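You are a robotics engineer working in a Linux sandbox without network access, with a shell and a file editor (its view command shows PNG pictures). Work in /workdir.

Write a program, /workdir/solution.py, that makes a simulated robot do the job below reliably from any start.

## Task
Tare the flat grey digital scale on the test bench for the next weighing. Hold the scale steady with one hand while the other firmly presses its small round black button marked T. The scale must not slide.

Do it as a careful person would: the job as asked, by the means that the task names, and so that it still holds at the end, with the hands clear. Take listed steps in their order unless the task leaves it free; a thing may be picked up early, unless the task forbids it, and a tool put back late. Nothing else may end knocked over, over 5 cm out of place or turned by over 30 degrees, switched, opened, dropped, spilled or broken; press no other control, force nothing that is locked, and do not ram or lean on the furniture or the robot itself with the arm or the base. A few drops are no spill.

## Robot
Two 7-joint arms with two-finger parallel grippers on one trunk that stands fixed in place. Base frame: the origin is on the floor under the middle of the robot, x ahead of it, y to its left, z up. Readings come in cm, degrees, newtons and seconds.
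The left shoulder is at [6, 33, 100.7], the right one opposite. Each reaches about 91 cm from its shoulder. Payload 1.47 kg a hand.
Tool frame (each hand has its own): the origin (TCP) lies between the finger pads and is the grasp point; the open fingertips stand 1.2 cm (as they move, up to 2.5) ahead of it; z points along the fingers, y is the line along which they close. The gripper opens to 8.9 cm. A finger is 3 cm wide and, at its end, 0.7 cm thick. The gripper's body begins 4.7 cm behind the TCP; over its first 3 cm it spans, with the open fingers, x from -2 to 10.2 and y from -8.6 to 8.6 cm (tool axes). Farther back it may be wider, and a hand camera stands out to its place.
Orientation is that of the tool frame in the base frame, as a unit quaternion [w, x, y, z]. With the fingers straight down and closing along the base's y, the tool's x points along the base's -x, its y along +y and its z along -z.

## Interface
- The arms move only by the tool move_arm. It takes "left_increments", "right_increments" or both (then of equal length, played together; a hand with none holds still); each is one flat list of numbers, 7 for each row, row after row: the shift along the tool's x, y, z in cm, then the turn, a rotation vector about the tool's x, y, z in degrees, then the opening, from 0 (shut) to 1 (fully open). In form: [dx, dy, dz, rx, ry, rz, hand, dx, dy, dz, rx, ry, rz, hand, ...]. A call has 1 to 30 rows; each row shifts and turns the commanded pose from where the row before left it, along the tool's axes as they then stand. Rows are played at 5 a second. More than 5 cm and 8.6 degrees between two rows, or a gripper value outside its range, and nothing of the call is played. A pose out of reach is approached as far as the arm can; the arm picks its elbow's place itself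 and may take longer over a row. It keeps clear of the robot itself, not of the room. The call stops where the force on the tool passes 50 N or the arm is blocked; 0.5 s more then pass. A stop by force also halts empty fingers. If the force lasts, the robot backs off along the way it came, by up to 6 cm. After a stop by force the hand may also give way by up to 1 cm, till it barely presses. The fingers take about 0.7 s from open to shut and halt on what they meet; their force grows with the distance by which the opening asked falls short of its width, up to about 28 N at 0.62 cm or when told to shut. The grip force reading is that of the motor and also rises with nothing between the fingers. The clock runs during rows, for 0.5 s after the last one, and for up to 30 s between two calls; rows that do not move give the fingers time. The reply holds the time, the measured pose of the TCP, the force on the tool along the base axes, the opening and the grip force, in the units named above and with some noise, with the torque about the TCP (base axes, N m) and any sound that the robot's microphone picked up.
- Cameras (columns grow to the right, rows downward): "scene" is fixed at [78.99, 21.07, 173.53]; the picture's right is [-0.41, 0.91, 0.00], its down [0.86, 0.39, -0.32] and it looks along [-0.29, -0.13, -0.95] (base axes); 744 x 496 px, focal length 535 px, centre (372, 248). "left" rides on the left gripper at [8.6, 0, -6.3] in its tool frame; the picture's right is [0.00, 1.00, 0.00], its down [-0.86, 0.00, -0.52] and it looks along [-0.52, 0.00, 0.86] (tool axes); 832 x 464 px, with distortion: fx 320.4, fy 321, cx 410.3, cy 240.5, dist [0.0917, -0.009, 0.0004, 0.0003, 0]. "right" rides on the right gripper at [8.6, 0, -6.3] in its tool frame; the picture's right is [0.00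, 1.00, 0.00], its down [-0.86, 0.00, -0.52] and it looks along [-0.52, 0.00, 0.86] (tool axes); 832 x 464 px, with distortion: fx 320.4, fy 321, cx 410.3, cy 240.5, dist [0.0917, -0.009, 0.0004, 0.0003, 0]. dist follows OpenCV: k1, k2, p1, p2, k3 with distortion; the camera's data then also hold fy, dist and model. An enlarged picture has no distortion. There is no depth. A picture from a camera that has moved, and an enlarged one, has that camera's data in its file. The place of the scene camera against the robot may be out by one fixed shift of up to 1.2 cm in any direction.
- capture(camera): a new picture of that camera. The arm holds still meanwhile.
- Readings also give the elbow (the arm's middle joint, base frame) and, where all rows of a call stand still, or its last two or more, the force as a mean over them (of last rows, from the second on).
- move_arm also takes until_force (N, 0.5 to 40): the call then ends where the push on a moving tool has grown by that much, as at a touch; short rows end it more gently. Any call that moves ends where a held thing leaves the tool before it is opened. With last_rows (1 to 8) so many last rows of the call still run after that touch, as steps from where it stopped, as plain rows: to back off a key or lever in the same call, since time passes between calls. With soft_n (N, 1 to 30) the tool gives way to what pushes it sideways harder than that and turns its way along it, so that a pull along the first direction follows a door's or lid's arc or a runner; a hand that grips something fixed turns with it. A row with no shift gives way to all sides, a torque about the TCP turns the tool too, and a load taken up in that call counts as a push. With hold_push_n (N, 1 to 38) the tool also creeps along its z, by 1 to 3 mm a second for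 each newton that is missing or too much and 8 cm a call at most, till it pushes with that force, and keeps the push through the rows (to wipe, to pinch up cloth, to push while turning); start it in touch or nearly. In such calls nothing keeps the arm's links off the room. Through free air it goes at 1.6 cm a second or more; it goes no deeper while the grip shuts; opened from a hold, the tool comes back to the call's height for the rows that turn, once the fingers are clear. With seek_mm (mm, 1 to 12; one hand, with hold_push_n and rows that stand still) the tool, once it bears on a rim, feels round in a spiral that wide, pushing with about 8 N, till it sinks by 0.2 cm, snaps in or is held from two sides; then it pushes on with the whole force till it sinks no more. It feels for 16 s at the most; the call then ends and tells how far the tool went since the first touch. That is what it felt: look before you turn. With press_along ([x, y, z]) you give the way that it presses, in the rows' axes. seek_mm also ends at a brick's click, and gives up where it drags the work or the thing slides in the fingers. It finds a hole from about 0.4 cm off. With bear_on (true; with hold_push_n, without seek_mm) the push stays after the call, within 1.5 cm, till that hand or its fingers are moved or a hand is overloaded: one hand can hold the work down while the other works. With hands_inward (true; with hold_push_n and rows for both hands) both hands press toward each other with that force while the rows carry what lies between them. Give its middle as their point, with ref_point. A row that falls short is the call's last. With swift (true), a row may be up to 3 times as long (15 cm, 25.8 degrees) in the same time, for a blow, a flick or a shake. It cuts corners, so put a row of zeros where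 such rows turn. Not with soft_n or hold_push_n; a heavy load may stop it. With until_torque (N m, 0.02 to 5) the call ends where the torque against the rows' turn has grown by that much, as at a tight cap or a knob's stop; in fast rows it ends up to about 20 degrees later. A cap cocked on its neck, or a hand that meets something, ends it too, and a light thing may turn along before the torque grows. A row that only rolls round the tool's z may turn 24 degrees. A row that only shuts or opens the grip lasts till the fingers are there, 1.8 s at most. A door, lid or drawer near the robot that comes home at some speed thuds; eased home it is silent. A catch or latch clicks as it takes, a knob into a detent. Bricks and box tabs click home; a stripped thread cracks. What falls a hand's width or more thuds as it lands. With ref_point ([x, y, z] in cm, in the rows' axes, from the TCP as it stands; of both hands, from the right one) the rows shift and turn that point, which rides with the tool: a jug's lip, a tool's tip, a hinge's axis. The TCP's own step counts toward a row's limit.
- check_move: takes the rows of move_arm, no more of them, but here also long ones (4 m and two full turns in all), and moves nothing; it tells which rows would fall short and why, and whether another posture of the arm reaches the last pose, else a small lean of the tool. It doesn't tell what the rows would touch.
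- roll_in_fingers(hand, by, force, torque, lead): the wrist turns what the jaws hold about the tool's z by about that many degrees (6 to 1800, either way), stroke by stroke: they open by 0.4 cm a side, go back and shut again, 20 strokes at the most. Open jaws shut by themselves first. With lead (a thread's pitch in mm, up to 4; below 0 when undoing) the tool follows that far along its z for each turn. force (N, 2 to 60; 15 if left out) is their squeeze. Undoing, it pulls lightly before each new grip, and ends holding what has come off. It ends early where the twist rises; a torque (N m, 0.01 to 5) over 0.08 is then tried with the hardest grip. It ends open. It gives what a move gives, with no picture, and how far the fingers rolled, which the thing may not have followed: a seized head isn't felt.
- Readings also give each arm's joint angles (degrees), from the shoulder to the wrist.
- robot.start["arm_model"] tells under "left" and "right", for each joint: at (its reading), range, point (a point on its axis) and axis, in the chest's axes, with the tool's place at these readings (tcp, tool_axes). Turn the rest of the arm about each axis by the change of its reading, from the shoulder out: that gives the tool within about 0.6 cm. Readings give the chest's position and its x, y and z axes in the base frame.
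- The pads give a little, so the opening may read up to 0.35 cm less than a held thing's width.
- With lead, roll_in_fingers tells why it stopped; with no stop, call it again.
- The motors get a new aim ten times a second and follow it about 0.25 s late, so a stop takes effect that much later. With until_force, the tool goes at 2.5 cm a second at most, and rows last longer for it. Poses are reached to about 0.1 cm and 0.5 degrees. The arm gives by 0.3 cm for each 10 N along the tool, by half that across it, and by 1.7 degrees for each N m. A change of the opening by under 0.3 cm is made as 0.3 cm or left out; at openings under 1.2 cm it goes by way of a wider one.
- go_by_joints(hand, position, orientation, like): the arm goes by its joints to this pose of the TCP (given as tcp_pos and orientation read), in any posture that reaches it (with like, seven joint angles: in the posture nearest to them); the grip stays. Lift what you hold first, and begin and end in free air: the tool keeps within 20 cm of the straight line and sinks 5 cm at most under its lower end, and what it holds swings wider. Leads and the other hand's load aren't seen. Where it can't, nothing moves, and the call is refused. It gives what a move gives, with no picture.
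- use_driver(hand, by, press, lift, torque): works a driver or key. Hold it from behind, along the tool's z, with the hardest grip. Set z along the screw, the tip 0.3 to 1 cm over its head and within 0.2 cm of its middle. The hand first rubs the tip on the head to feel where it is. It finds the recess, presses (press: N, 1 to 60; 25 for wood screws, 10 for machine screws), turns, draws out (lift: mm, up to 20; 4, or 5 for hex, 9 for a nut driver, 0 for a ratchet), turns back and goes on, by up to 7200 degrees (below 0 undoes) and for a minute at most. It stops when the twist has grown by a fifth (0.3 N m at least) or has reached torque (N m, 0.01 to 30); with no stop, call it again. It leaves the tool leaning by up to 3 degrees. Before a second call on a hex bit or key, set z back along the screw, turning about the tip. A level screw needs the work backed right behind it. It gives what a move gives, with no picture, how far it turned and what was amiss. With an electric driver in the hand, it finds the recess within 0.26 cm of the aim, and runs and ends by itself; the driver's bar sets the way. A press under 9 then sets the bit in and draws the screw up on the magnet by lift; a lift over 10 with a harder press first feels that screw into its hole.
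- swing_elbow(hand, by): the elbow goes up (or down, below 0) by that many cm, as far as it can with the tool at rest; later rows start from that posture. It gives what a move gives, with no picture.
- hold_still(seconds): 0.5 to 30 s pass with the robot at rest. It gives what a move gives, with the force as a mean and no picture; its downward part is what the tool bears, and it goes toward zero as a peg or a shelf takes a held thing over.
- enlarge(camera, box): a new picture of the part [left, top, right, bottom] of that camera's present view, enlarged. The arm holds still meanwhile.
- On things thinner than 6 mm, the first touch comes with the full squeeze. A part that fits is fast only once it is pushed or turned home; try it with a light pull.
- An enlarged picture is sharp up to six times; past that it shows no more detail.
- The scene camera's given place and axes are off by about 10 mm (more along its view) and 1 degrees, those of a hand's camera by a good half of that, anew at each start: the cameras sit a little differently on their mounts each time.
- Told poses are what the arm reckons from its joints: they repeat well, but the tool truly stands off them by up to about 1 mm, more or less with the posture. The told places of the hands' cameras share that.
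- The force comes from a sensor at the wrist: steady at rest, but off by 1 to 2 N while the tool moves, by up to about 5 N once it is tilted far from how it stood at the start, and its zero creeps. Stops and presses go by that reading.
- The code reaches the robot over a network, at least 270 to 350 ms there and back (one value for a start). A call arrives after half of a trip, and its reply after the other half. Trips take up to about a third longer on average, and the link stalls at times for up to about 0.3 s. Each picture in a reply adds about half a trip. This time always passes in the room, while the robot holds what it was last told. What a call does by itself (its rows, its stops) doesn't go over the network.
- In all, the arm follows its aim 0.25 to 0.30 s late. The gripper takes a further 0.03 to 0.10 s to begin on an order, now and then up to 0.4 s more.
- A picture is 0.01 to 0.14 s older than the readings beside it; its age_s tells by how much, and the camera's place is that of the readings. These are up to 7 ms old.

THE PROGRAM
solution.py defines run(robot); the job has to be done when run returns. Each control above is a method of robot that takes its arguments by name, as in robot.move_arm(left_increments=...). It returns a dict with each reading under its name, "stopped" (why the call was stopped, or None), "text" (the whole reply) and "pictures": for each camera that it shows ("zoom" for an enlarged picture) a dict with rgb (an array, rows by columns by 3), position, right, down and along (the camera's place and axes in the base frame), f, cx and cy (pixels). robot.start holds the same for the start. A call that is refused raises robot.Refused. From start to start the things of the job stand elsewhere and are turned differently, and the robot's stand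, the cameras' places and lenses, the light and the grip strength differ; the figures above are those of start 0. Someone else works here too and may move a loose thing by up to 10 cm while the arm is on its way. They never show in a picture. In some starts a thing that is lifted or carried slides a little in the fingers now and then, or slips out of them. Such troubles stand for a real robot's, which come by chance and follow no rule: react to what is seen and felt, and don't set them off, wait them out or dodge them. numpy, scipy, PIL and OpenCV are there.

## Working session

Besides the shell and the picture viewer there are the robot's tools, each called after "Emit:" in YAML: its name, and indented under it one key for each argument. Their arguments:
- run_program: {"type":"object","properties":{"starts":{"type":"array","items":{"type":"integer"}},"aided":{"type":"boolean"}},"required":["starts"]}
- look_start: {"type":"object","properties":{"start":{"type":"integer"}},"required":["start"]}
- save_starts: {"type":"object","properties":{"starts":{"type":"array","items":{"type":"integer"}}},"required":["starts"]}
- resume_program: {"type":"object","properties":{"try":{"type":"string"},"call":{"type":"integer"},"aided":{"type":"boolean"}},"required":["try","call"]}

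Start 0 reads:
clock: 0.0
left_tcp_pos: [35.18, 17.23, 114.35]
left_orientation: [0.0, 0.0, 1.0, 0.0]
left_force: [0.0, 0.0, 0.0]
left_wrist_torque: [0.0, 0.0, 0.0]
left_width: 8.88
left_gripper_force: 0.1
left_joint angles: [61.0, -29.1, -22.4, 112.4, -10.7, 94.7, -139.7]
left_elbow: [2.9, 42.7, 128.7]
right_tcp_pos: [37.64, -10.74, 112.11]
right_orientation: [-0.001, 0.001, 1.0, 0.0]
right_force: [0.0, 0.0, 0.0]
right_wrist_torque: [0.0, 0.0, 0.0]
right_width: 8.88
right_gripper_force: 0.2
right_joint angles: [52.5, -17.3, -14.2, 108.7, -4.2, 88.2, -140.8]
right_elbow: [4.7, -36.79, 130.21]
chest position: [0.01, 0.01, 100.7]
chest axes: [[1.0, 0.0, 0.0], [0.0, 1.0, 0.0], [0.0, 0.0, 1.0]]
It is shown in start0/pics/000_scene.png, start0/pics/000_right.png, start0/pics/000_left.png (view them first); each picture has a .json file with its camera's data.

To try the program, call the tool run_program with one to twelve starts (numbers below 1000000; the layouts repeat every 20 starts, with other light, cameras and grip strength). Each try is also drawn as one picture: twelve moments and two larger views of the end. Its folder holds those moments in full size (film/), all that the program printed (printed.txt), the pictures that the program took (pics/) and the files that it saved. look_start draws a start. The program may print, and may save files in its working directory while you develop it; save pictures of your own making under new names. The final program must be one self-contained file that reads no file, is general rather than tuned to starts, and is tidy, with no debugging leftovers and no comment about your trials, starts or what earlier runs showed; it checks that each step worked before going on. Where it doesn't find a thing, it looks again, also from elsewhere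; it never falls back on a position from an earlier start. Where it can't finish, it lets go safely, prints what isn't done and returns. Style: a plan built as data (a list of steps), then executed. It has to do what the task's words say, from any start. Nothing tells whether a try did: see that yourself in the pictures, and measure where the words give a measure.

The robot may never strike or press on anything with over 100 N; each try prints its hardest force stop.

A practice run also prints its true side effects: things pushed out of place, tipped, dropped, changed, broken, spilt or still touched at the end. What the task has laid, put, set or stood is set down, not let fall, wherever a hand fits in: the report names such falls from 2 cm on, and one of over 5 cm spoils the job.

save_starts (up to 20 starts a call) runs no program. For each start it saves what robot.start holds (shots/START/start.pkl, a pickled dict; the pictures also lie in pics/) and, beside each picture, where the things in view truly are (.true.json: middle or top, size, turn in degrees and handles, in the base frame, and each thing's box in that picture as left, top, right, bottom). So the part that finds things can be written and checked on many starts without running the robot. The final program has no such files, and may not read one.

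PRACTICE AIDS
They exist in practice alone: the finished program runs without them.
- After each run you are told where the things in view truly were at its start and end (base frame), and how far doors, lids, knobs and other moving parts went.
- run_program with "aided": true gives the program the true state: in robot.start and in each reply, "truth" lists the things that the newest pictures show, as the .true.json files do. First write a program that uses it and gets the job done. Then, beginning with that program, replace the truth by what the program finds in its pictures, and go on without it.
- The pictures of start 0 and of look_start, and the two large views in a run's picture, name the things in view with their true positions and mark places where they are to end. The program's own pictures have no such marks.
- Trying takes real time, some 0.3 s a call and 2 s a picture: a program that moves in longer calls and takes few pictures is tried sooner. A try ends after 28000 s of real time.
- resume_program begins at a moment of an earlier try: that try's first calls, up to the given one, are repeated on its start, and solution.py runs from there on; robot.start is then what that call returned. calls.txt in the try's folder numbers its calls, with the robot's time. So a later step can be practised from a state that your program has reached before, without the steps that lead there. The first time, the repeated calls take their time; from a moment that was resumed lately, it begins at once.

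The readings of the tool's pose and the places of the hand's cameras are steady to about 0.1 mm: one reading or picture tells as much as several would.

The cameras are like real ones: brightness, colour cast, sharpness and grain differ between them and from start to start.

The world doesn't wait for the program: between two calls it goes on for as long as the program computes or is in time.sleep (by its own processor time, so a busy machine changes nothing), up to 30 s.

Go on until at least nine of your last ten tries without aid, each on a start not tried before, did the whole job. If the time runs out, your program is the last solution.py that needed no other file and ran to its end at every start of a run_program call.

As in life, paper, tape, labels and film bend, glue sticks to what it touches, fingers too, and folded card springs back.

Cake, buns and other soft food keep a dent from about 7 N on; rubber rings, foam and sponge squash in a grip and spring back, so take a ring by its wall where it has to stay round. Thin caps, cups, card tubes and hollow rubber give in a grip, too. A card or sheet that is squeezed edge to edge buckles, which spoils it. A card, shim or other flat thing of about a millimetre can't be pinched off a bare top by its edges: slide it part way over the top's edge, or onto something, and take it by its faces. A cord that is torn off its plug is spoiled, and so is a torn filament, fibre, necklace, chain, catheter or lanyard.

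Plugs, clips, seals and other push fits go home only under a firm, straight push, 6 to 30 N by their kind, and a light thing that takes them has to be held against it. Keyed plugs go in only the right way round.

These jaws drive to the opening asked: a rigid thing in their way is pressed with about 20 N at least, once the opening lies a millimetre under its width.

```bash
cd /workdir && ls -laR . | head -50 && cat start0/pics/*.json
```

```text
.:
total 16
drwxr-xr-x  4 agent agent 4096 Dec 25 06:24 .
drwxr-xr-x 22 root  root  4096 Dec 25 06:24 ..
drwxr-xr-x  2 agent agent 4096 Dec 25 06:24 pics
drwxr-xr-x  3 agent agent 4096 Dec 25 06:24 start0

./pics:
total 8
drwxr-xr-x 2 agent agent 4096 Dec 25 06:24 .
drwxr-xr-x 4 agent agent 4096 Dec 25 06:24 ..

./start0:
total 12
drwxr-xr-x 3 agent agent 4096 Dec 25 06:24 .
drwxr-xr-x 4 agent agent 4096 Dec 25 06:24 ..
drwxr-xr-x 2 agent agent 4096 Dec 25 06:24 pics

./start0/pics:
total 1452
drwxr-xr-x 2 agent agent   4096 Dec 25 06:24 .
drwxr-xr-x 3 agent agent   4096 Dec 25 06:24 ..
-rw-r--r-- 1 agent agent    271 Jan  1  1970 000_left.json
-rw-r--r-- 1 agent agent 548115 Jan  1  1970 000_left.png
-rw-r--r-- 1 agent agent    271 Jan  1  1970 000_right.json
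-rw-r--r-- 1 agent agent 406998 Jan  1  1970 000_right.png
-rw-r--r-- 1 agent agent    196 Jan  1  1970 000_scene.json
-rw-r--r-- 1 agent agent 506995 Jan  1  1970 000_scene.png
{"position": [26.54, 17.22, 120.72], "right": [-0.0012, 1.0, -0.0002], "down": [0.8561, 0.0011, 0.5169], "along": [0.5169, 0.0005, -0.8561], "f": 320.4, "cx": 410.3, "cy": 240.5, "fy": 321.0, "dist": [0.0917, -0.009, 0.0004, 0.0003, 0], "model": "radial", "age_s": 0.128}{"position": [29.15, -10.81, 118.38], "right": [0.0005, 1.0, -0.0014], "down": [0.8563, 0.0003, 0.5164], "along": [0.5164, -0.0015, -0.8563], "f": 320.4, "cx": 410.3, "cy": 240.5, "fy": 321.0, "dist": [0.0917, -0.009, 0.0004, 0.0003, 0], "model": "radial", "age_s": 0.11}{"position": [78.99, 21.07, 173.53], "right": [-0.4095, 0.9123, 0.0], "down": [0.8636, 0.3877, -0.3225], "along": [-0.2942, -0.1321, -0.9466], "f": 534.8, "cx": 372.0, "cy": 248.0, "age_s": 0.111}
```

View /workdir/start0/pics/000_scene.png

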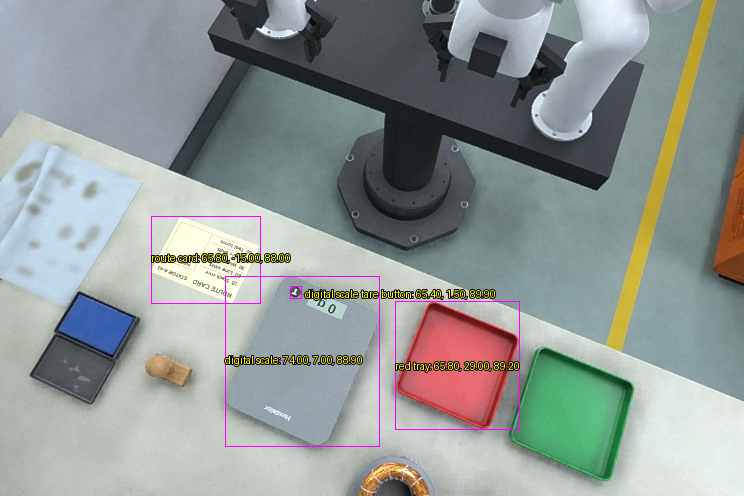

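View /workdir/start0/pics/000_right.png

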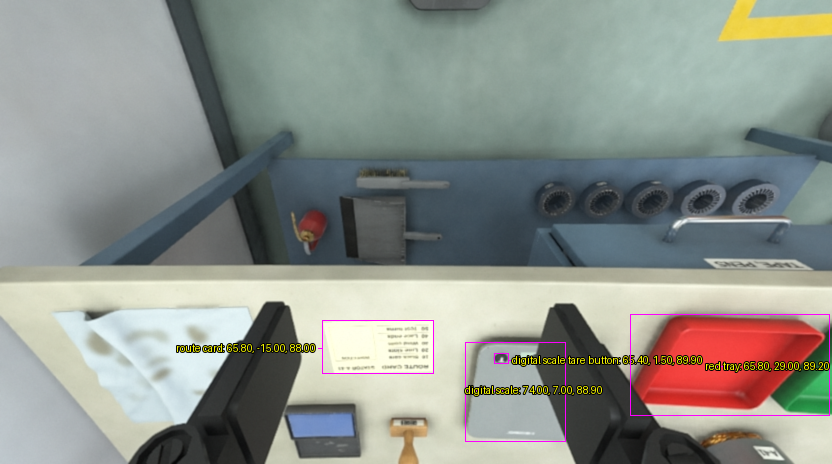

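View /workdir/start0/pics/000_left.png

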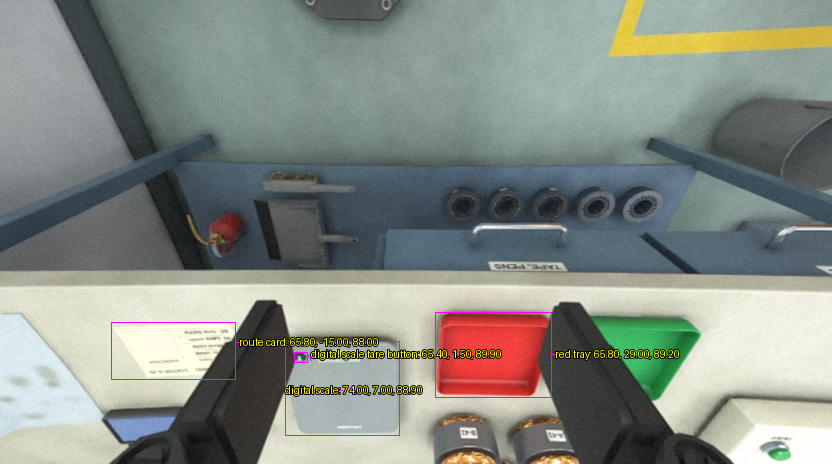

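Emit:
save_starts:
  starts: [0,1,2,3,4,5,6,7,8,9,10,11,12,13,14,15,16,17,18,19]

```text
shots/0: start.pkl, pics/000_scene.true.json, pics/000_right.true.json, pics/000_left.true.json
shots/1: start.pkl, pics/000_scene.true.json, pics/000_right.true.json, pics/000_left.true.json
shots/2: start.pkl, pics/000_scene.true.json, pics/000_right.true.json, pics/000_left.true.json
shots/3: start.pkl, pics/000_scene.true.json, pics/000_right.true.json, pics/000_left.true.json
shots/4: start.pkl, pics/000_scene.true.json, pics/000_right.true.json, pics/000_left.true.json
shots/5: start.pkl, pics/000_scene.true.json, pics/000_right.true.json, pics/000_left.true.json
shots/6: start.pkl, pics/000_scene.true.json, pics/000_right.true.json, pics/000_left.true.json
shots/7: start.pkl, pics/000_scene.true.json, pics/000_right.true.json, pics/000_left.true.json
shots/8: start.pkl, pics/000_scene.true.json, pics/000_right.true.json, pics/000_left.true.json
shots/9: start.pkl, pics/000_scene.true.json, pics/000_right.true.json, pics/000_left.true.json
shots/10: start.pkl, pics/000_scene.true.json, pics/000_right.true.json, pics/000_left.true.json
shots/11: start.pkl, pics/000_scene.true.json, pics/000_right.true.json, pics/000_left.true.json
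shots/12: start.pkl, pics/000_scene.true.json, pics/000_right.true.json, pics/000_left.true.json
shots/13: start.pkl, pics/000_scene.true.json, pics/000_right.true.json, pics/000_left.true.json
shots/14: start.pkl, pics/000_scene.true.json, pics/000_right.true.json, pics/000_left.true.json
shots/15: start.pkl, pics/000_scene.true.json, pics/000_right.true.json, pics/000_left.true.json
shots/16: start.pkl, pics/000_scene.true.json, pics/000_right.true.json, pics/000_left.true.json
shots/17: start.pkl, pics/000_scene.true.json, pics/000_right.true.json, pics/000_left.true.json
shots/18: start.pkl, pics/000_scene.true.json, pics/000_right.true.json, pics/000_left.true.json
shots/19: start.pkl, pics/000_scene.true.json, pics/000_right.true.json, pics/000_left.true.json
```

```bash
cd /workdir && ls shots/0 shots/0/pics && cat shots/0/pics/000_scene.true.json && python3 -c "
import pickle,json,numpy as np
s=pickle.load(open('shots/0/start.pkl','rb'))
for k,v in s.items():
    if k=='pictures':
        for c,p in v.items(): print(c,{a:(b.shape if hasattr(b,'shape') and a=='rgb' else b) for a,b in p.items()})
    else: print(k,v)
for i in range(20):
    s=pickle.load(open(f'shots/{i}/start.pkl','rb'))
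    t=json.load(open(f'shots/{i}/pics/000_scene.true.json'))
    print(i,s['left_tcp_pos'],s['right_tcp_pos'],s['pictures']['scene']['position'],s['chest position'])
    for x in (t if isinstance(t,list) else t.get('things',t)):
        print('    ',x)
"
```

```text
shots/0:
pics
start.pkl

shots/0/pics:
000_left.json
000_left.png
000_left.true.json
000_right.json
000_right.png
000_right.true.json
000_scene.json
000_scene.png
000_scene.true.json
{"time_s": 0.0, "things": [{"name": "digital scale", "centre": [74.0, 7.0, 88.9], "size": [17.0, 22.0, 1.8], "yaw": -90.0, "tilt": 0, "foot_top_z": [88.0, 89.8], "box": [225, 276, 379, 446]}, {"name": "digital scale tare button", "centre": [65.4, 1.5, 89.9], "handles": [[65.4, 1.5, 90.1]], "moves": "slides", "axis": [0.0, 0.0, -1.0], "now": -0.0, "shut_open": [0.0, 0.2], "box": [290, 286, 301, 298]}, {"name": "route card", "centre": [65.8, -15.0, 88.0], "size": [14.8, 10.5, 0.0], "yaw": -88.0, "tilt": 0, "foot_top_z": [88.0, 88.0], "box": [151, 216, 260, 303]}, {"name": "red tray", "centre": [65.8, 29.0, 89.2], "size": [15.0, 15.0, 2.5], "yaw": -90.0, "tilt": 0, "foot_top_z": [88.0, 90.5], "box": [395, 301, 519, 429]}]}stopped None
text clock: 0.0
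left_tcp_pos: [35.18, 17.23, 114.35]
left_orientation: [0.0, 0.0, 1.0, 0.0]
left_force: [0.0, 0.0, 0.0]
left_wrist_torque: [0.0, 0.0, 0.0]
left_width: 8.88
left_gripper_force: 0.1
left_joint angles: [61.0, -29.1, -22.4, 112.4, -10.7, 94.7, -139.7]
left_elbow: [2.9, 42.7, 128.7]
right_tcp_pos: [37.64, -10.74, 112.11]
right_orientation: [-0.001, 0.001, 1.0, 0.0]
right_force: [0.0, 0.0, 0.0]
right_wrist_torque: [0.0, 0.0, 0.0]
right_width: 8.88
right_gripper_force: 0.2
right_joint angles: [52.5, -17.3, -14.2, 108.7, -4.2, 88.2, -140.8]
right_elbow: [4.7, -36.79, 130.21]
chest position: [0.01, 0.01, 100.7]
chest axes: [[1.0, 0.0, 0.0], [0.0, 1.0, 0.0], [0.0, 0.0, 1.0]]
clock 0.0
left_tcp_pos [35.18, 17.23, 114.35]
left_orientation [0.0, 0.0, 1.0, 0.0]
left_force [0.0, 0.0, 0.0]
left_wrist_torque [0.0, 0.0, 0.0]
left_width 8.88
left_gripper_force 0.1
left_joint angles [61.0, -29.1, -22.4, 112.4, -10.7, 94.7, -139.7]
left_elbow [2.9, 42.7, 128.7]
right_tcp_pos [37.64, -10.74, 112.11]
right_orientation [-0.001, 0.001, 1.0, 0.0]
right_force [0.0, 0.0, 0.0]
right_wrist_torque [0.0, 0.0, 0.0]
right_width 8.88
right_gripper_force 0.2
right_joint angles [52.5, -17.3, -14.2, 108.7, -4.2, 88.2, -140.8]
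right_elbow [4.7, -36.79, 130.21]
chest position [0.01, 0.01, 100.7]
chest axes [[1.0, 0.0, 0.0], [0.0, 1.0, 0.0], [0.0, 0.0, 1.0]]
scene {'position': array([ 78.99,  21.07, 173.53]), 'right': array([-0.4095,  0.9123,  0.    ]), 'down': array([ 0.8636,  0.3877, -0.3225]), 'along': array([-0.2942, -0.1321, -0.9466]), 'f': 534.8, 'cx': 372.0, 'cy': 248.0, 'age_s': 0.111, 'rgb': (496, 744, 3)}
right {'position': array([ 29.15, -10.81, 118.38]), 'right': array([ 5.0e-04,  1.0e+00, -1.4e-03]), 'down': array([8.563e-01, 3.000e-04, 5.164e-01]), 'along': array([ 0.5164, -0.0015, -0.8563]), 'f': 320.4, 'cx': 410.3, 'cy': 240.5, 'fy': 321.0, 'dist': array([ 0.0917, -0.009 ,  0.0004,  0.0003,  0.    ]), 'model': 'radial', 'age_s': 0.11, 'rgb': (464, 832, 3)}
left {'position': array([ 26.54,  17.22, 120.72]), 'right': array([-1.2e-03,  1.0e+00, -2.0e-04]), 'down': array([0.8561, 0.0011, 0.5169]), 'along': array([ 5.169e-01,  5.000e-04, -8.561e-01]), 'f': 320.4, 'cx': 410.3, 'cy': 240.5, 'fy': 321.0, 'dist': array([ 0.0917, -0.009 ,  0.0004,  0.0003,  0.    ]), 'model': 'radial', 'age_s': 0.128, 'rgb': (464, 832, 3)}
arm_model {'left': {'at': [60.95, -29.06, -22.39, 112.45, -10.68, 94.7, -139.7], 'range': [[-175.0, 175.0], [-116.0, 118.0], [-175.0, 175.0], [-3.0, 181.0], [-175.0, 175.0], [-95.0, 178.0], [-175.0, 175.0]], 'point': [[6.0, 33.0, 0.0], [6.0, 33.0, 0.0], [-0.91, 45.44, 25.61], [2.9, 42.7, 27.97], [29.4, 22.14, 38.34], [29.4, 22.14, 38.34], [35.2, 17.23, 28.64]], 'axis': [[0.0, 0.0, -1.0], [0.8742, 0.4856, 0.0], [0.2358, -0.4246, -0.8741], [0.6466, 0.74, -0.185], [-0.7605, 0.6442, -0.0813], [0.6464, 0.763, -0.0003], [0.0006, -0.0002, 1.0]], 'slides': [False, False, False, False, False, False, False], 'tcp': [35.19, 17.23, 13.66], 'tool_axes': [[-1.0, -0.0006, 0.0006], [-0.0006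, 1.0, 0.0002], [-0.0006, 0.0002, -1.0]]}, 'right': {'at': [52.54, -17.28, -14.17, 108.67, -4.16, 88.2, -140.81], 'range': [[-175.0, 175.0], [-116.0, 118.0], [-175.0, 175.0], [-3.0, 181.0], [-175.0, 175.0], [-95.0, 178.0], [-175.0, 175.0]], 'point': [[6.0, -33.0, 0.0], [6.0, -33.0, 0.0], [0.71, -39.91, 27.98], [4.68, -36.83, 29.49], [31.79, -15.51, 36.09], [31.79, -15.51, 36.09], [37.68, -10.72, 26.38]], 'axis': [[0.0, 0.0, 1.0], [-0.7938, 0.6082, 0.0], [-0.1807, -0.2358, 0.9549], [-0.6274, 0.7753, 0.0727], [0.7754, 0.6306, -0.0328], [-0.6309, 0.7758, 0.0001], [-0.0012, -0.0008, -1.0]], 'slides': [False, False, False, False, False, False, False], 'tcp': [37.66, -10.74, 11.4], 'tool_axes': [[-1.0, 0.0012, 0.0012], [0.0012, 1.0, -0.0008], [-0.0012, -0.0008, -1.0]]}}
0 [35.18, 17.23, 114.35] [37.64, -10.74, 112.11] [ 78.99  21.07 173.53] [0.01, 0.01, 100.7]
     {'name': 'digital scale', 'centre': [74.0, 7.0, 88.9], 'size': [17.0, 22.0, 1.8], 'yaw': -90.0, 'tilt': 0, 'foot_top_z': [88.0, 89.8], 'box': [225, 276, 379, 446]}
     {'name': 'digital scale tare button', 'centre': [65.4, 1.5, 89.9], 'handles': [[65.4, 1.5, 90.1]], 'moves': 'slides', 'axis': [0.0, 0.0, -1.0], 'now': -0.0, 'shut_open': [0.0, 0.2], 'box': [290, 286, 301, 298]}
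     {'name': 'route card', 'centre': [65.8, -15.0, 88.0], 'size': [14.8, 10.5, 0.0], 'yaw': -88.0, 'tilt': 0, 'foot_top_z': [88.0, 88.0], 'box': [151, 216, 260, 303]}
     {'name': 'red tray', 'centre': [65.8, 29.0, 89.2], 'size': [15.0, 15.0, 2.5], 'yaw': -90.0, 'tilt': 0, 'foot_top_z': [88.0, 90.5], 'box': [395, 301, 519, 429]}
1 [34.2, 19.09, 115.2] [37.81, -10.01, 110.43] [ 66.02  32.68 174.46] [-0.0, 0.02, 100.7]
     {'name': 'digital scale', 'centre': [74.0, 12.0, 88.9], 'size': [17.0, 22.0, 1.8], 'yaw': -90.0, 'tilt': 0, 'foot_top_z': [88.0, 89.8], 'box': [148, 270, 335, 446]}
     {'name': 'digital scale tare button', 'centre': [65.4, 6.5, 89.9], 'handles': [[65.4, 6.5, 90.1]], 'moves': 'slides', 'axis': [0.0, 0.0, -1.0], 'now': -0.0, 'shut_open': [0.0, 0.2], 'box': [271, 283, 283, 296]}
     {'name': 'route card', 'centre': [65.8, -10.0, 88.0], 'size': [14.8, 10.5, 0.0], 'yaw': -88.0, 'tilt': 0, 'foot_top_z': [88.0, 88.0], 'box': [174, 154, 279, 261]}
     {'name': 'red tray', 'centre': [65.8, 34.0, 89.2], 'size': [15.0, 15.0, 2.5], 'yaw': -90.0, 'tilt': 0, 'foot_top_z': [88.0, 90.5], 'box': [299, 387, 450, 496]}
2 [36.36, 14.71, 116.77] [35.9, -15.65, 110.41] [ 81.13   8.54 173.36] [-0.01, 0.02, 100.71]
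     {'name': 'digital scale', 'centre': [69.0, 7.0, 88.9], 'size': [17.0, 22.0, 1.8], 'yaw': -90.0, 'tilt': 0, 'foot_top_z': [88.0, 89.8], 'box': [314, 292, 440, 454]}
     {'name': 'digital scale tare button', 'centre': [60.4, 1.5, 89.9], 'handles': [[60.4, 1.5, 90.1]], 'moves': 'slides', 'axis': [0.0, 0.0, -1.0], 'now': -0.0, 'shut_open': [0.0, 0.2], 'box': [338, 301, 350, 313]}
     {'name': 'route card', 'centre': [60.8, -15.0, 88.0], 'size': [14.8, 10.5, 0.0], 'yaw': -88.0, 'tilt': 0, 'foot_top_z': [88.0, 88.0], 'box': [181, 274, 286, 344]}
     {'name': 'red tray', 'centre': [60.8, 29.0, 89.2], 'size': [15.0, 15.0, 2.5], 'yaw': -90.0, 'tilt': 0, 'foot_top_z': [88.0, 90.5], 'box': [480, 266, 591, 374]}
3 [32.51, 21.84, 116.49] [38.2, -8.47, 111.88] [ 67.11   8.59 177.17] [-0.01, 0.0, 100.7]
     {'name': 'digital scale', 'centre': [69.0, 12.0, 88.9], 'size': [17.0, 22.0, 1.8], 'yaw': -90.0, 'tilt': 0, 'foot_top_z': [88.0, 89.8], 'box': [335, 259, 450, 398]}
     {'name': 'digital scale tare button', 'centre': [60.4, 6.5, 89.9], 'handles': [[60.4, 6.5, 90.1]], 'moves': 'slides', 'axis': [0.0, 0.0, -1.0], 'now': -0.0, 'shut_open': [0.0, 0.2], 'box': [347, 278, 357, 288]}
     {'name': 'route card', 'centre': [60.8, -10.0, 88.0], 'size': [14.8, 10.5, 0.0], 'yaw': -88.0, 'tilt': 0, 'foot_top_z': [88.0, 88.0], 'box': [215, 264, 307, 339]}
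     {'name': 'red tray', 'centre': [60.8, 34.0, 89.2], 'size': [15.0, 15.0, 2.5], 'yaw': -90.0, 'tilt': 0, 'foot_top_z': [88.0, 90.5], 'box': [457, 212, 558, 308]}
4 [35.77, 15.86, 110.21] [41.2, -21.02, 108.21] [ 62.59   0.98 176.33] [0.0, -0.01, 100.69]
     {'name': 'digital scale', 'centre': [69.0, 2.0, 88.9], 'size': [17.0, 22.0, 1.8], 'yaw': -90.0, 'tilt': 0, 'foot_top_z': [88.0, 89.8], 'box': [292, 277, 460, 476]}
     {'name': 'digital scale tare button', 'centre': [60.4, -3.5, 89.9], 'handles': [[60.4, -3.5, 90.1]], 'moves': 'slides', 'axis': [0.0, 0.0, -1.0], 'now': -0.0, 'shut_open': [0.0, 0.2], 'box': [309, 311, 323, 326]}
     {'name': 'route card', 'centre': [60.8, -20.0, 88.0], 'size': [14.8, 10.5, 0.0], 'yaw': -88.0, 'tilt': 0, 'foot_top_z': [88.0, 88.0], 'box': [125, 298, 259, 410]}
     {'name': 'red tray', 'centre': [60.8, 24.0, 89.2], 'size': [15.0, 15.0, 2.5], 'yaw': -90.0, 'tilt': 0, 'foot_top_z': [88.0, 90.5], 'box': [456, 200, 599, 339]}
     {'name': 'rag', 'centre': [64.8, -48.1, 88.3], 'corners': [[76.7, -36.5, 88.2], [52.9, -36.6, 88.1], [53.2, -59.1, 88.1], [76.6, -59.3, 88.1]], 'top_z': 89.9, 'own_corners': [[52.9, -36.6, 88.1], [53.2, -59.1, 88.1], [76.6, -59.3, 88.1], [76.7, -36.5, 88.2]], 'lies_open': 0.96, 'box': [0, 325, 84, 496]}
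     {'name': 'rubber stamp', 'centre': [78.8, -16.0, 91.9], 'size': [6.2, 3.2, 7.8], 'yaw': -90.0, 'tilt': 0, 'foot_top_z': [88.0, 95.8], 'handles': [[78.8, -16.0, 94.1]], 'box': [225, 470, 280, 496]}
     {'name': 'green tray', 'centre': [60.8, 42.0, 89.2], 'size': [15.0, 15.0, 2.5], 'yaw': -90.0, 'tilt': 0, 'foot_top_z': [88.0, 90.5], 'box': [588, 167, 733, 304]}
     {'name': 'ink pad', 'centre': [80.8, -30.0, 88.8], 'size': [11.0, 14.4, 1.6], 'yaw': -90.0, 'tilt': 0, 'foot_top_z': [88.0, 89.6], 'box': [87, 463, 185, 496]}
5 [33.95, 19.49, 118.34] [37.36, -11.66, 118.67] [ 70.15   1.97 177.31] [-0.02, 0.02, 100.7]
     {'name': 'digital scale', 'centre': [69.0, 12.0, 88.9], 'size': [17.0, 22.0, 1.8], 'yaw': -90.0, 'tilt': 0, 'foot_top_z': [88.0, 89.8], 'box': [385, 303, 516, 467]}
     {'name': 'digital scale tare button', 'centre': [60.4, 6.5, 89.9], 'handles': [[60.4, 6.5, 90.1]], 'moves': 'slides', 'axis': [0.0, 0.0, -1.0], 'now': -0.0, 'shut_open': [0.0, 0.2], 'box': [400, 317, 412, 330]}
     {'name': 'route card', 'centre': [60.8, -10.0, 88.0], 'size': [14.8, 10.5, 0.0], 'yaw': -88.0, 'tilt': 0, 'foot_top_z': [88.0, 88.0], 'box': [242, 294, 347, 375]}
     {'name': 'red tray', 'centre': [60.8, 34.0, 89.2], 'size': [15.0, 15.0, 2.5], 'yaw': -90.0, 'tilt': 0, 'foot_top_z': [88.0, 90.5], 'box': [537, 262, 656, 371]}
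6 [36.27, 14.53, 118.55] [34.4, -18.71, 115.18] [ 66.41   0.52 176.36] [0.01, -0.01, 100.69]
     {'name': 'digital scale', 'centre': [69.0, 2.0, 88.9], 'size': [17.0, 22.0, 1.8], 'yaw': -90.0, 'tilt': 0, 'foot_top_z': [88.0, 89.8], 'box': [305, 296, 462, 481]}
     {'name': 'digital scale tare button', 'centre': [60.4, -3.5, 89.9], 'handles': [[60.4, -3.5, 90.1]], 'moves': 'slides', 'axis': [0.0, 0.0, -1.0], 'now': -0.0, 'shut_open': [0.0, 0.2], 'box': [320, 332, 332, 345]}
     {'name': 'route card', 'centre': [60.8, -20.0, 88.0], 'size': [14.8, 10.5, 0.0], 'yaw': -88.0, 'tilt': 0, 'foot_top_z': [88.0, 88.0], 'box': [157, 327, 278, 434]}
     {'name': 'red tray', 'centre': [60.8, 24.0, 89.2], 'size': [15.0, 15.0, 2.5], 'yaw': -90.0, 'tilt': 0, 'foot_top_z': [88.0, 90.5], 'box': [443, 219, 573, 345]}
7 [38.08, 8.86, 109.6] [43.55, -24.97, 113.62] [ 76.68 -22.03 174.67] [-0.01, 0.0, 100.7]
     {'name': 'digital scale', 'centre': [74.0, -3.0, 88.9], 'size': [17.0, 22.0, 1.8], 'yaw': -90.0, 'tilt': 0, 'foot_top_z': [88.0, 89.8], 'box': [334, 288, 551, 496]}
     {'name': 'digital scale tare button', 'centre': [65.4, -8.5, 89.9], 'handles': [[65.4, -8.5, 90.1]], 'moves': 'slides', 'axis': [0.0, 0.0, -1.0], 'now': -0.0, 'shut_open': [0.0, 0.2], 'box': [351, 371, 366, 386]}
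     {'name': 'route card', 'centre': [65.8, -25.0, 88.0], 'size': [14.8, 10.5, 0.0], 'yaw': -88.0, 'tilt': 0, 'foot_top_z': [88.0, 88.0], 'box': [216, 416, 347, 496]}
     {'name': 'red tray', 'centre': [65.8, 19.0, 89.2], 'size': [15.0, 15.0, 2.5], 'yaw': -90.0, 'tilt': 0, 'foot_top_z': [88.0, 90.5], 'box': [415, 150, 567, 293]}
     {'name': 'green tray', 'centre': [65.8, 37.0, 89.2], 'size': [15.0, 15.0, 2.5], 'yaw': -90.0, 'tilt': 0, 'foot_top_z': [88.0, 90.5], 'box': [492, 65, 637, 195]}
8 [36.34, 14.59, 114.87] [37.97, -9.83, 116.53] [ 62.87  28.67 171.37] [-0.0, 0.0, 100.69]
     {'name': 'digital scale', 'centre': [69.0, 7.0, 88.9], 'size': [17.0, 22.0, 1.8], 'yaw': -90.0, 'tilt': 0, 'foot_top_z': [88.0, 89.8], 'box': [172, 254, 363, 427]}
     {'name': 'digital scale tare button', 'centre': [60.4, 1.5, 89.9], 'handles': [[60.4, 1.5, 90.1]], 'moves': 'slides', 'axis': [0.0, 0.0, -1.0], 'now': -0.0, 'shut_open': [0.0, 0.2], 'box': [303, 268, 316, 280]}
     {'name': 'route card', 'centre': [60.8, -15.0, 88.0], 'size': [14.8, 10.5, 0.0], 'yaw': -88.0, 'tilt': 0, 'foot_top_z': [88.0, 88.0], 'box': [213, 132, 317, 240]}
     {'name': 'red tray', 'centre': [60.8, 29.0, 89.2], 'size': [15.0, 15.0, 2.5], 'yaw': -90.0, 'tilt': 0, 'foot_top_z': [88.0, 90.5], 'box': [317, 387, 473, 496]}
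9 [34.97, 17.68, 113.39] [38.46, -6.94, 115.09] [ 79.    12.12 176.26] [-0.02, -0.01, 100.7]
     {'name': 'digital scale', 'centre': [74.0, 12.0, 88.9], 'size': [17.0, 22.0, 1.8], 'yaw': -90.0, 'tilt': 0, 'foot_top_z': [88.0, 89.8], 'box': [300, 298, 423, 458]}
     {'name': 'digital scale tare button', 'centre': [65.4, 6.5, 89.9], 'handles': [[65.4, 6.5, 90.1]], 'moves': 'slides', 'axis': [0.0, 0.0, -1.0], 'now': -0.0, 'shut_open': [0.0, 0.2], 'box': [317, 309, 329, 321]}
     {'name': 'route card', 'centre': [65.8, -10.0, 88.0], 'size': [14.8, 10.5, 0.0], 'yaw': -88.0, 'tilt': 0, 'foot_top_z': [88.0, 88.0], 'box': [161, 284, 263, 359]}
     {'name': 'red tray', 'centre': [65.8, 34.0, 89.2], 'size': [15.0, 15.0, 2.5], 'yaw': -90.0, 'tilt': 0, 'foot_top_z': [88.0, 90.5], 'box': [456, 264, 568, 369]}
10 [35.17, 17.18, 117.46] [36.95, -13.09, 108.51] [ 65.32   2.56 178.04] [0.01, 0.01, 100.72]
     {'name': 'digital scale', 'centre': [69.0, 12.0, 88.9], 'size': [17.0, 22.0, 1.8], 'yaw': -90.0, 'tilt': 0, 'foot_top_z': [88.0, 89.8], 'box': [378, 282, 504, 445]}
     {'name': 'digital scale tare button', 'centre': [60.4, 6.5, 89.9], 'handles': [[60.4, 6.5, 90.1]], 'moves': 'slides', 'axis': [0.0, 0.0, -1.0], 'now': -0.0, 'shut_open': [0.0, 0.2], 'box': [393, 293, 406, 306]}
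     {'name': 'route card', 'centre': [60.8, -10.0, 88.0], 'size': [14.8, 10.5, 0.0], 'yaw': -88.0, 'tilt': 0, 'foot_top_z': [88.0, 88.0], 'box': [230, 265, 336, 344]}
     {'name': 'red tray', 'centre': [60.8, 34.0, 89.2], 'size': [15.0, 15.0, 2.5], 'yaw': -90.0, 'tilt': 0, 'foot_top_z': [88.0, 90.5], 'box': [539, 247, 656, 356]}
     {'name': 'rag', 'centre': [64.8, -38.1, 88.3], 'corners': [[76.7, -26.5, 88.2], [52.9, -26.6, 88.1], [53.2, -49.1, 88.1], [76.6, -49.3, 88.1]], 'top_z': 89.9, 'own_corners': [[52.9, -26.6, 88.1], [53.2, -49.1, 88.1], [76.6, -49.3, 88.1], [76.7, -26.5, 88.2]], 'lies_open': 0.96, 'box': [0, 250, 168, 422]}
11 [36.03, 15.35, 114.88] [37.23, -12.21, 117.16] [ 80.04   7.74 173.1 ] [-0.0, -0.02, 100.7]
     {'name': 'digital scale', 'centre': [69.0, 7.0, 88.9], 'size': [17.0, 22.0, 1.8], 'yaw': -90.0, 'tilt': 0, 'foot_top_z': [88.0, 89.8], 'box': [302, 291, 428, 453]}
     {'name': 'digital scale tare button', 'centre': [60.4, 1.5, 89.9], 'handles': [[60.4, 1.5, 90.1]], 'moves': 'slides', 'axis': [0.0, 0.0, -1.0], 'now': -0.0, 'shut_open': [0.0, 0.2], 'box': [326, 301, 339, 313]}
     {'name': 'route card', 'centre': [60.8, -15.0, 88.0], 'size': [14.8, 10.5, 0.0], 'yaw': -88.0, 'tilt': 0, 'foot_top_z': [88.0, 88.0], 'box': [168, 273, 274, 343]}
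     {'name': 'red tray', 'centre': [60.8, 29.0, 89.2], 'size': [15.0, 15.0, 2.5], 'yaw': -90.0, 'tilt': 0, 'foot_top_z': [88.0, 90.5], 'box': [468, 266, 577, 374]}
12 [39.94, 23.3, 110.23] [35.89, -15.69, 112.53] [ 80.48  -6.32 175.73] [-0.01, -0.01, 100.7]
     {'name': 'digital scale', 'centre': [74.0, 7.0, 88.9], 'size': [17.0, 22.0, 1.8], 'yaw': -90.0, 'tilt': 0, 'foot_top_z': [88.0, 89.8], 'box': [379, 280, 543, 470]}
     {'name': 'digital scale tare button', 'centre': [65.4, 1.5, 89.9], 'handles': [[65.4, 1.5, 90.1]], 'moves': 'slides', 'axis': [0.0, 0.0, -1.0], 'now': -0.0, 'shut_open': [0.0, 0.2], 'box': [395, 311, 408, 324]}
     {'name': 'red tray', 'centre': [65.8, 29.0, 89.2], 'size': [15.0, 15.0, 2.5], 'yaw': -90.0, 'tilt': 0, 'foot_top_z': [88.0, 90.5], 'box': [527, 211, 668, 338]}
     {'name': 'route card', 'centre': [65.8, -15.0, 88.0], 'size': [14.8, 10.5, 0.0], 'yaw': -88.0, 'tilt': 0, 'foot_top_z': [88.0, 88.0], 'box': [221, 301, 346, 406]}
     {'name': 'green tray', 'centre': [65.8, 47.0, 89.2], 'size': [15.0, 15.0, 2.5], 'yaw': -90.0, 'tilt': 0, 'foot_top_z': [88.0, 90.5], 'box': [647, 183, 744, 307]}
13 [40.42, 22.48, 109.03] [36.34, -14.59, 108.79] [ 82.11   0.48 171.53] [-0.0, -0.01, 100.7]
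     {'name': 'digital scale', 'centre': [69.0, 7.0, 88.9], 'size': [17.0, 22.0, 1.8], 'yaw': -90.0, 'tilt': 0, 'foot_top_z': [88.0, 89.8], 'box': [343, 297, 484, 470]}
     {'name': 'digital scale tare button', 'centre': [60.4, 1.5, 89.9], 'handles': [[60.4, 1.5, 90.1]], 'moves': 'slides', 'axis': [0.0, 0.0, -1.0], 'now': -0.0, 'shut_open': [0.0, 0.2], 'box': [359, 313, 371, 326]}
     {'name': 'red tray', 'centre': [60.8, 29.0, 89.2], 'size': [15.0, 15.0, 2.5], 'yaw': -90.0, 'tilt': 0, 'foot_top_z': [88.0, 90.5], 'box': [498, 251, 625, 365]}
     {'name': 'route card', 'centre': [60.8, -15.0, 88.0], 'size': [14.8, 10.5, 0.0], 'yaw': -88.0, 'tilt': 0, 'foot_top_z': [88.0, 88.0], 'box': [196, 294, 304, 379]}
     {'name': 'green tray', 'centre': [60.8, 47.0, 89.2], 'size': [15.0, 15.0, 2.5], 'yaw': -90.0, 'tilt': 0, 'foot_top_z': [88.0, 90.5], 'box': [620, 241, 744, 354]}
     {'name': 'right bench drawer', 'centre': [62.0, 34.7, 75.8], 'handles': [[46.4, 34.7, 76.2]], 'moves': 'slides', 'axis': [-1.0, 0.0, 0.0], 'now': 0.0, 'shut_open': [0.0, 35.0]}
14 [35.03, 17.34, 118.68] [37.19, -12.34, 109.09] [ 75.09  15.11 173.98] [-0.0, -0.0, 100.69]
     {'name': 'digital scale', 'centre': [69.0, 2.0, 88.9], 'size': [17.0, 22.0, 1.8], 'yaw': -90.0, 'tilt': 0, 'foot_top_z': [88.0, 89.8], 'box': [220, 268, 372, 442]}
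     {'name': 'digital scale tare button', 'centre': [60.4, -3.5, 89.9], 'handles': [[60.4, -3.5, 90.1]], 'moves': 'slides', 'axis': [0.0, 0.0, -1.0], 'now': -0.0, 'shut_open': [0.0, 0.2], 'box': [274, 278, 286, 290]}
     {'name': 'route card', 'centre': [60.8, -20.0, 88.0], 'size': [14.8, 10.5, 0.0], 'yaw': -88.0, 'tilt': 0, 'foot_top_z': [88.0, 88.0], 'box': [121, 220, 235, 305]}
     {'name': 'red tray', 'centre': [60.8, 24.0, 89.2], 'size': [15.0, 15.0, 2.5], 'yaw': -90.0, 'tilt': 0, 'foot_top_z': [88.0, 90.5], 'box': [398, 275, 520, 401]}
15 [34.45, 18.63, 112.99] [36.14, -15.12, 110.52] [ 78.23  12.6  173.29] [0.0, -0.01, 100.68]
     {'name': 'digital scale', 'centre': [69.0, 7.0, 88.9], 'size': [17.0, 22.0, 1.8], 'yaw': -90.0, 'tilt': 0, 'foot_top_z': [88.0, 89.8], 'box': [282, 279, 406, 434]}
     {'name': 'digital scale tare button', 'centre': [60.4, 1.5, 89.9], 'handles': [[60.4, 1.5, 90.1]], 'moves': 'slides', 'axis': [0.0, 0.0, -1.0], 'now': -0.0, 'shut_open': [0.0, 0.2], 'box': [308, 288, 320, 299]}
     {'name': 'route card', 'centre': [60.8, -15.0, 88.0], 'size': [14.8, 10.5, 0.0], 'yaw': -88.0, 'tilt': 0, 'foot_top_z': [88.0, 88.0], 'box': [159, 259, 261, 327]}
     {'name': 'red tray', 'centre': [60.8, 29.0, 89.2], 'size': [15.0, 15.0, 2.5], 'yaw': -90.0, 'tilt': 0, 'foot_top_z': [88.0, 90.5], 'box': [443, 257, 546, 362]}
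16 [36.0, 15.32, 116.9] [36.13, -15.18, 112.49] [ 62.11 -19.04 175.69] [0.02, 0.01, 100.69]
     {'name': 'digital scale', 'centre': [74.0, 2.0, 88.9], 'size': [17.0, 22.0, 1.8], 'yaw': -90.0, 'tilt': 0, 'foot_top_z': [88.0, 89.8], 'box': [408, 259, 587, 407]}
     {'name': 'digital scale tare button', 'centre': [65.4, -3.5, 89.9], 'handles': [[65.4, -3.5, 90.1]], 'moves': 'slides', 'axis': [0.0, 0.0, -1.0], 'now': -0.0, 'shut_open': [0.0, 0.2], 'box': [421, 355, 435, 369]}
     {'name': 'route card', 'centre': [65.8, -20.0, 88.0], 'size': [14.8, 10.5, 0.0], 'yaw': -88.0, 'tilt': 0, 'foot_top_z': [88.0, 88.0], 'box': [371, 432, 462, 496]}
     {'name': 'red tray', 'centre': [65.8, 24.0, 89.2], 'size': [15.0, 15.0, 2.5], 'yaw': -90.0, 'tilt': 0, 'foot_top_z': [88.0, 90.5], 'box': [395, 115, 512, 227]}
17 [39.43, 24.28, 111.3] [37.38, -11.47, 118.52] [ 81.72  16.86 172.4 ] [0.01, -0.0, 100.69]
     {'name': 'digital scale', 'centre': [69.0, 7.0, 88.9], 'size': [17.0, 22.0, 1.8], 'yaw': -90.0, 'tilt': 0, 'foot_top_z': [88.0, 89.8], 'box': [255, 299, 390, 457]}
     {'name': 'digital scale tare button', 'centre': [60.4, 1.5, 89.9], 'handles': [[60.4, 1.5, 90.1]], 'moves': 'slides', 'axis': [0.0, 0.0, -1.0], 'now': -0.0, 'shut_open': [0.0, 0.2], 'box': [299, 308, 310, 319]}
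     {'name': 'red tray', 'centre': [60.8, 29.0, 89.2], 'size': [15.0, 15.0, 2.5], 'yaw': -90.0, 'tilt': 0, 'foot_top_z': [88.0, 90.5], 'box': [418, 297, 525, 408]}
     {'name': 'route card', 'centre': [60.8, -15.0, 88.0], 'size': [14.8, 10.5, 0.0], 'yaw': -88.0, 'tilt': 0, 'foot_top_z': [88.0, 88.0], 'box': [157, 264, 260, 337]}
     {'name': 'green tray', 'centre': [60.8, 47.0, 89.2], 'size': [15.0, 15.0, 2.5], 'yaw': -90.0, 'tilt': 0, 'foot_top_z': [88.0, 90.5], 'box': [534, 318, 640, 433]}
     {'name': 'right bench drawer', 'centre': [62.0, 34.7, 75.8], 'handles': [[46.4, 34.7, 76.2]], 'moves': 'slides', 'axis': [-1.0, 0.0, 0.0], 'now': 0.0, 'shut_open': [0.0, 35.0]}
18 [41.7, 20.07, 114.55] [36.81, -13.35, 114.38] [ 94.05   9.42 175.01] [0.01, 0.0, 100.7]
     {'name': 'digital scale', 'centre': [79.0, 12.0, 88.9], 'size': [17.0, 22.0, 1.8], 'yaw': -90.0, 'tilt': 0, 'foot_top_z': [88.0, 89.8], 'box': [329, 307, 443, 454]}
     {'name': 'digital scale tare button', 'centre': [70.4, 6.5, 89.9], 'handles': [[70.4, 6.5, 90.1]], 'moves': 'slides', 'axis': [0.0, 0.0, -1.0], 'now': -0.0, 'shut_open': [0.0, 0.2], 'box': [351, 316, 362, 327]}
     {'name': 'red tray', 'centre': [70.8, 34.0, 89.2], 'size': [15.0, 15.0, 2.5], 'yaw': -90.0, 'tilt': 0, 'foot_top_z': [88.0, 90.5], 'box': [477, 286, 578, 384]}
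     {'name': 'route card', 'centre': [70.8, -10.0, 88.0], 'size': [14.8, 10.5, 0.0], 'yaw': -88.0, 'tilt': 0, 'foot_top_z': [88.0, 88.0], 'box': [209, 290, 304, 353]}
19 [36.54, 14.1, 111.86] [36.0, -15.46, 112.87] [ 67.11   7.05 174.74] [-0.0, -0.01, 100.71]
     {'name': 'digital scale', 'centre': [69.0, 2.0, 88.9], 'size': [17.0, 22.0, 1.8], 'yaw': -90.0, 'tilt': 0, 'foot_top_z': [88.0, 89.8], 'box': [247, 268, 409, 444]}
     {'name': 'digital scale tare button', 'centre': [60.4, -3.5, 89.9], 'handles': [[60.4, -3.5, 90.1]], 'moves': 'slides', 'axis': [0.0, 0.0, -1.0], 'now': -0.0, 'shut_open': [0.0, 0.2], 'box': [322, 280, 334, 292]}
     {'name': 'red tray', 'centre': [60.8, 24.0, 89.2], 'size': [15.0, 15.0, 2.5], 'yaw': -90.0, 'tilt': 0, 'foot_top_z': [88.0, 90.5], 'box': [416, 317, 548, 453]}
     {'name': 'route card', 'centre': [60.8, -20.0, 88.0], 'size': [14.8, 10.5, 0.0], 'yaw': -88.0, 'tilt': 0, 'foot_top_z': [88.0, 88.0], 'box': [185, 188, 297, 287]}
     {'name': 'green tray', 'centre': [60.8, 42.0, 89.2], 'size': [15.0, 15.0, 2.5], 'yaw': -90.0, 'tilt': 0, 'foot_top_z': [88.0, 90.5], 'box': [521, 380, 657, 496]}
```

```bash
cd /workdir && python3 -c "
from PIL import Image
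for k in range(0,20,6):
    ids=list(range(k,min(k+6,20)))
    W=Image.new('RGB',(744*2,496*3))
    for j,i in enumerate(ids):
        W.paste(Image.open(f'shots/{i}/pics/000_scene.png'),((j%2)*744,(j//2)*496))
    W.save(f'pics/sheet{k//6}.png')
"; nproc; python3 -c "import cv2,scipy,numpy;print(cv2.__version__,scipy.__version__,numpy.__version__)"
```

```text
2
4.12.0 1.16.1 2.3.5
```

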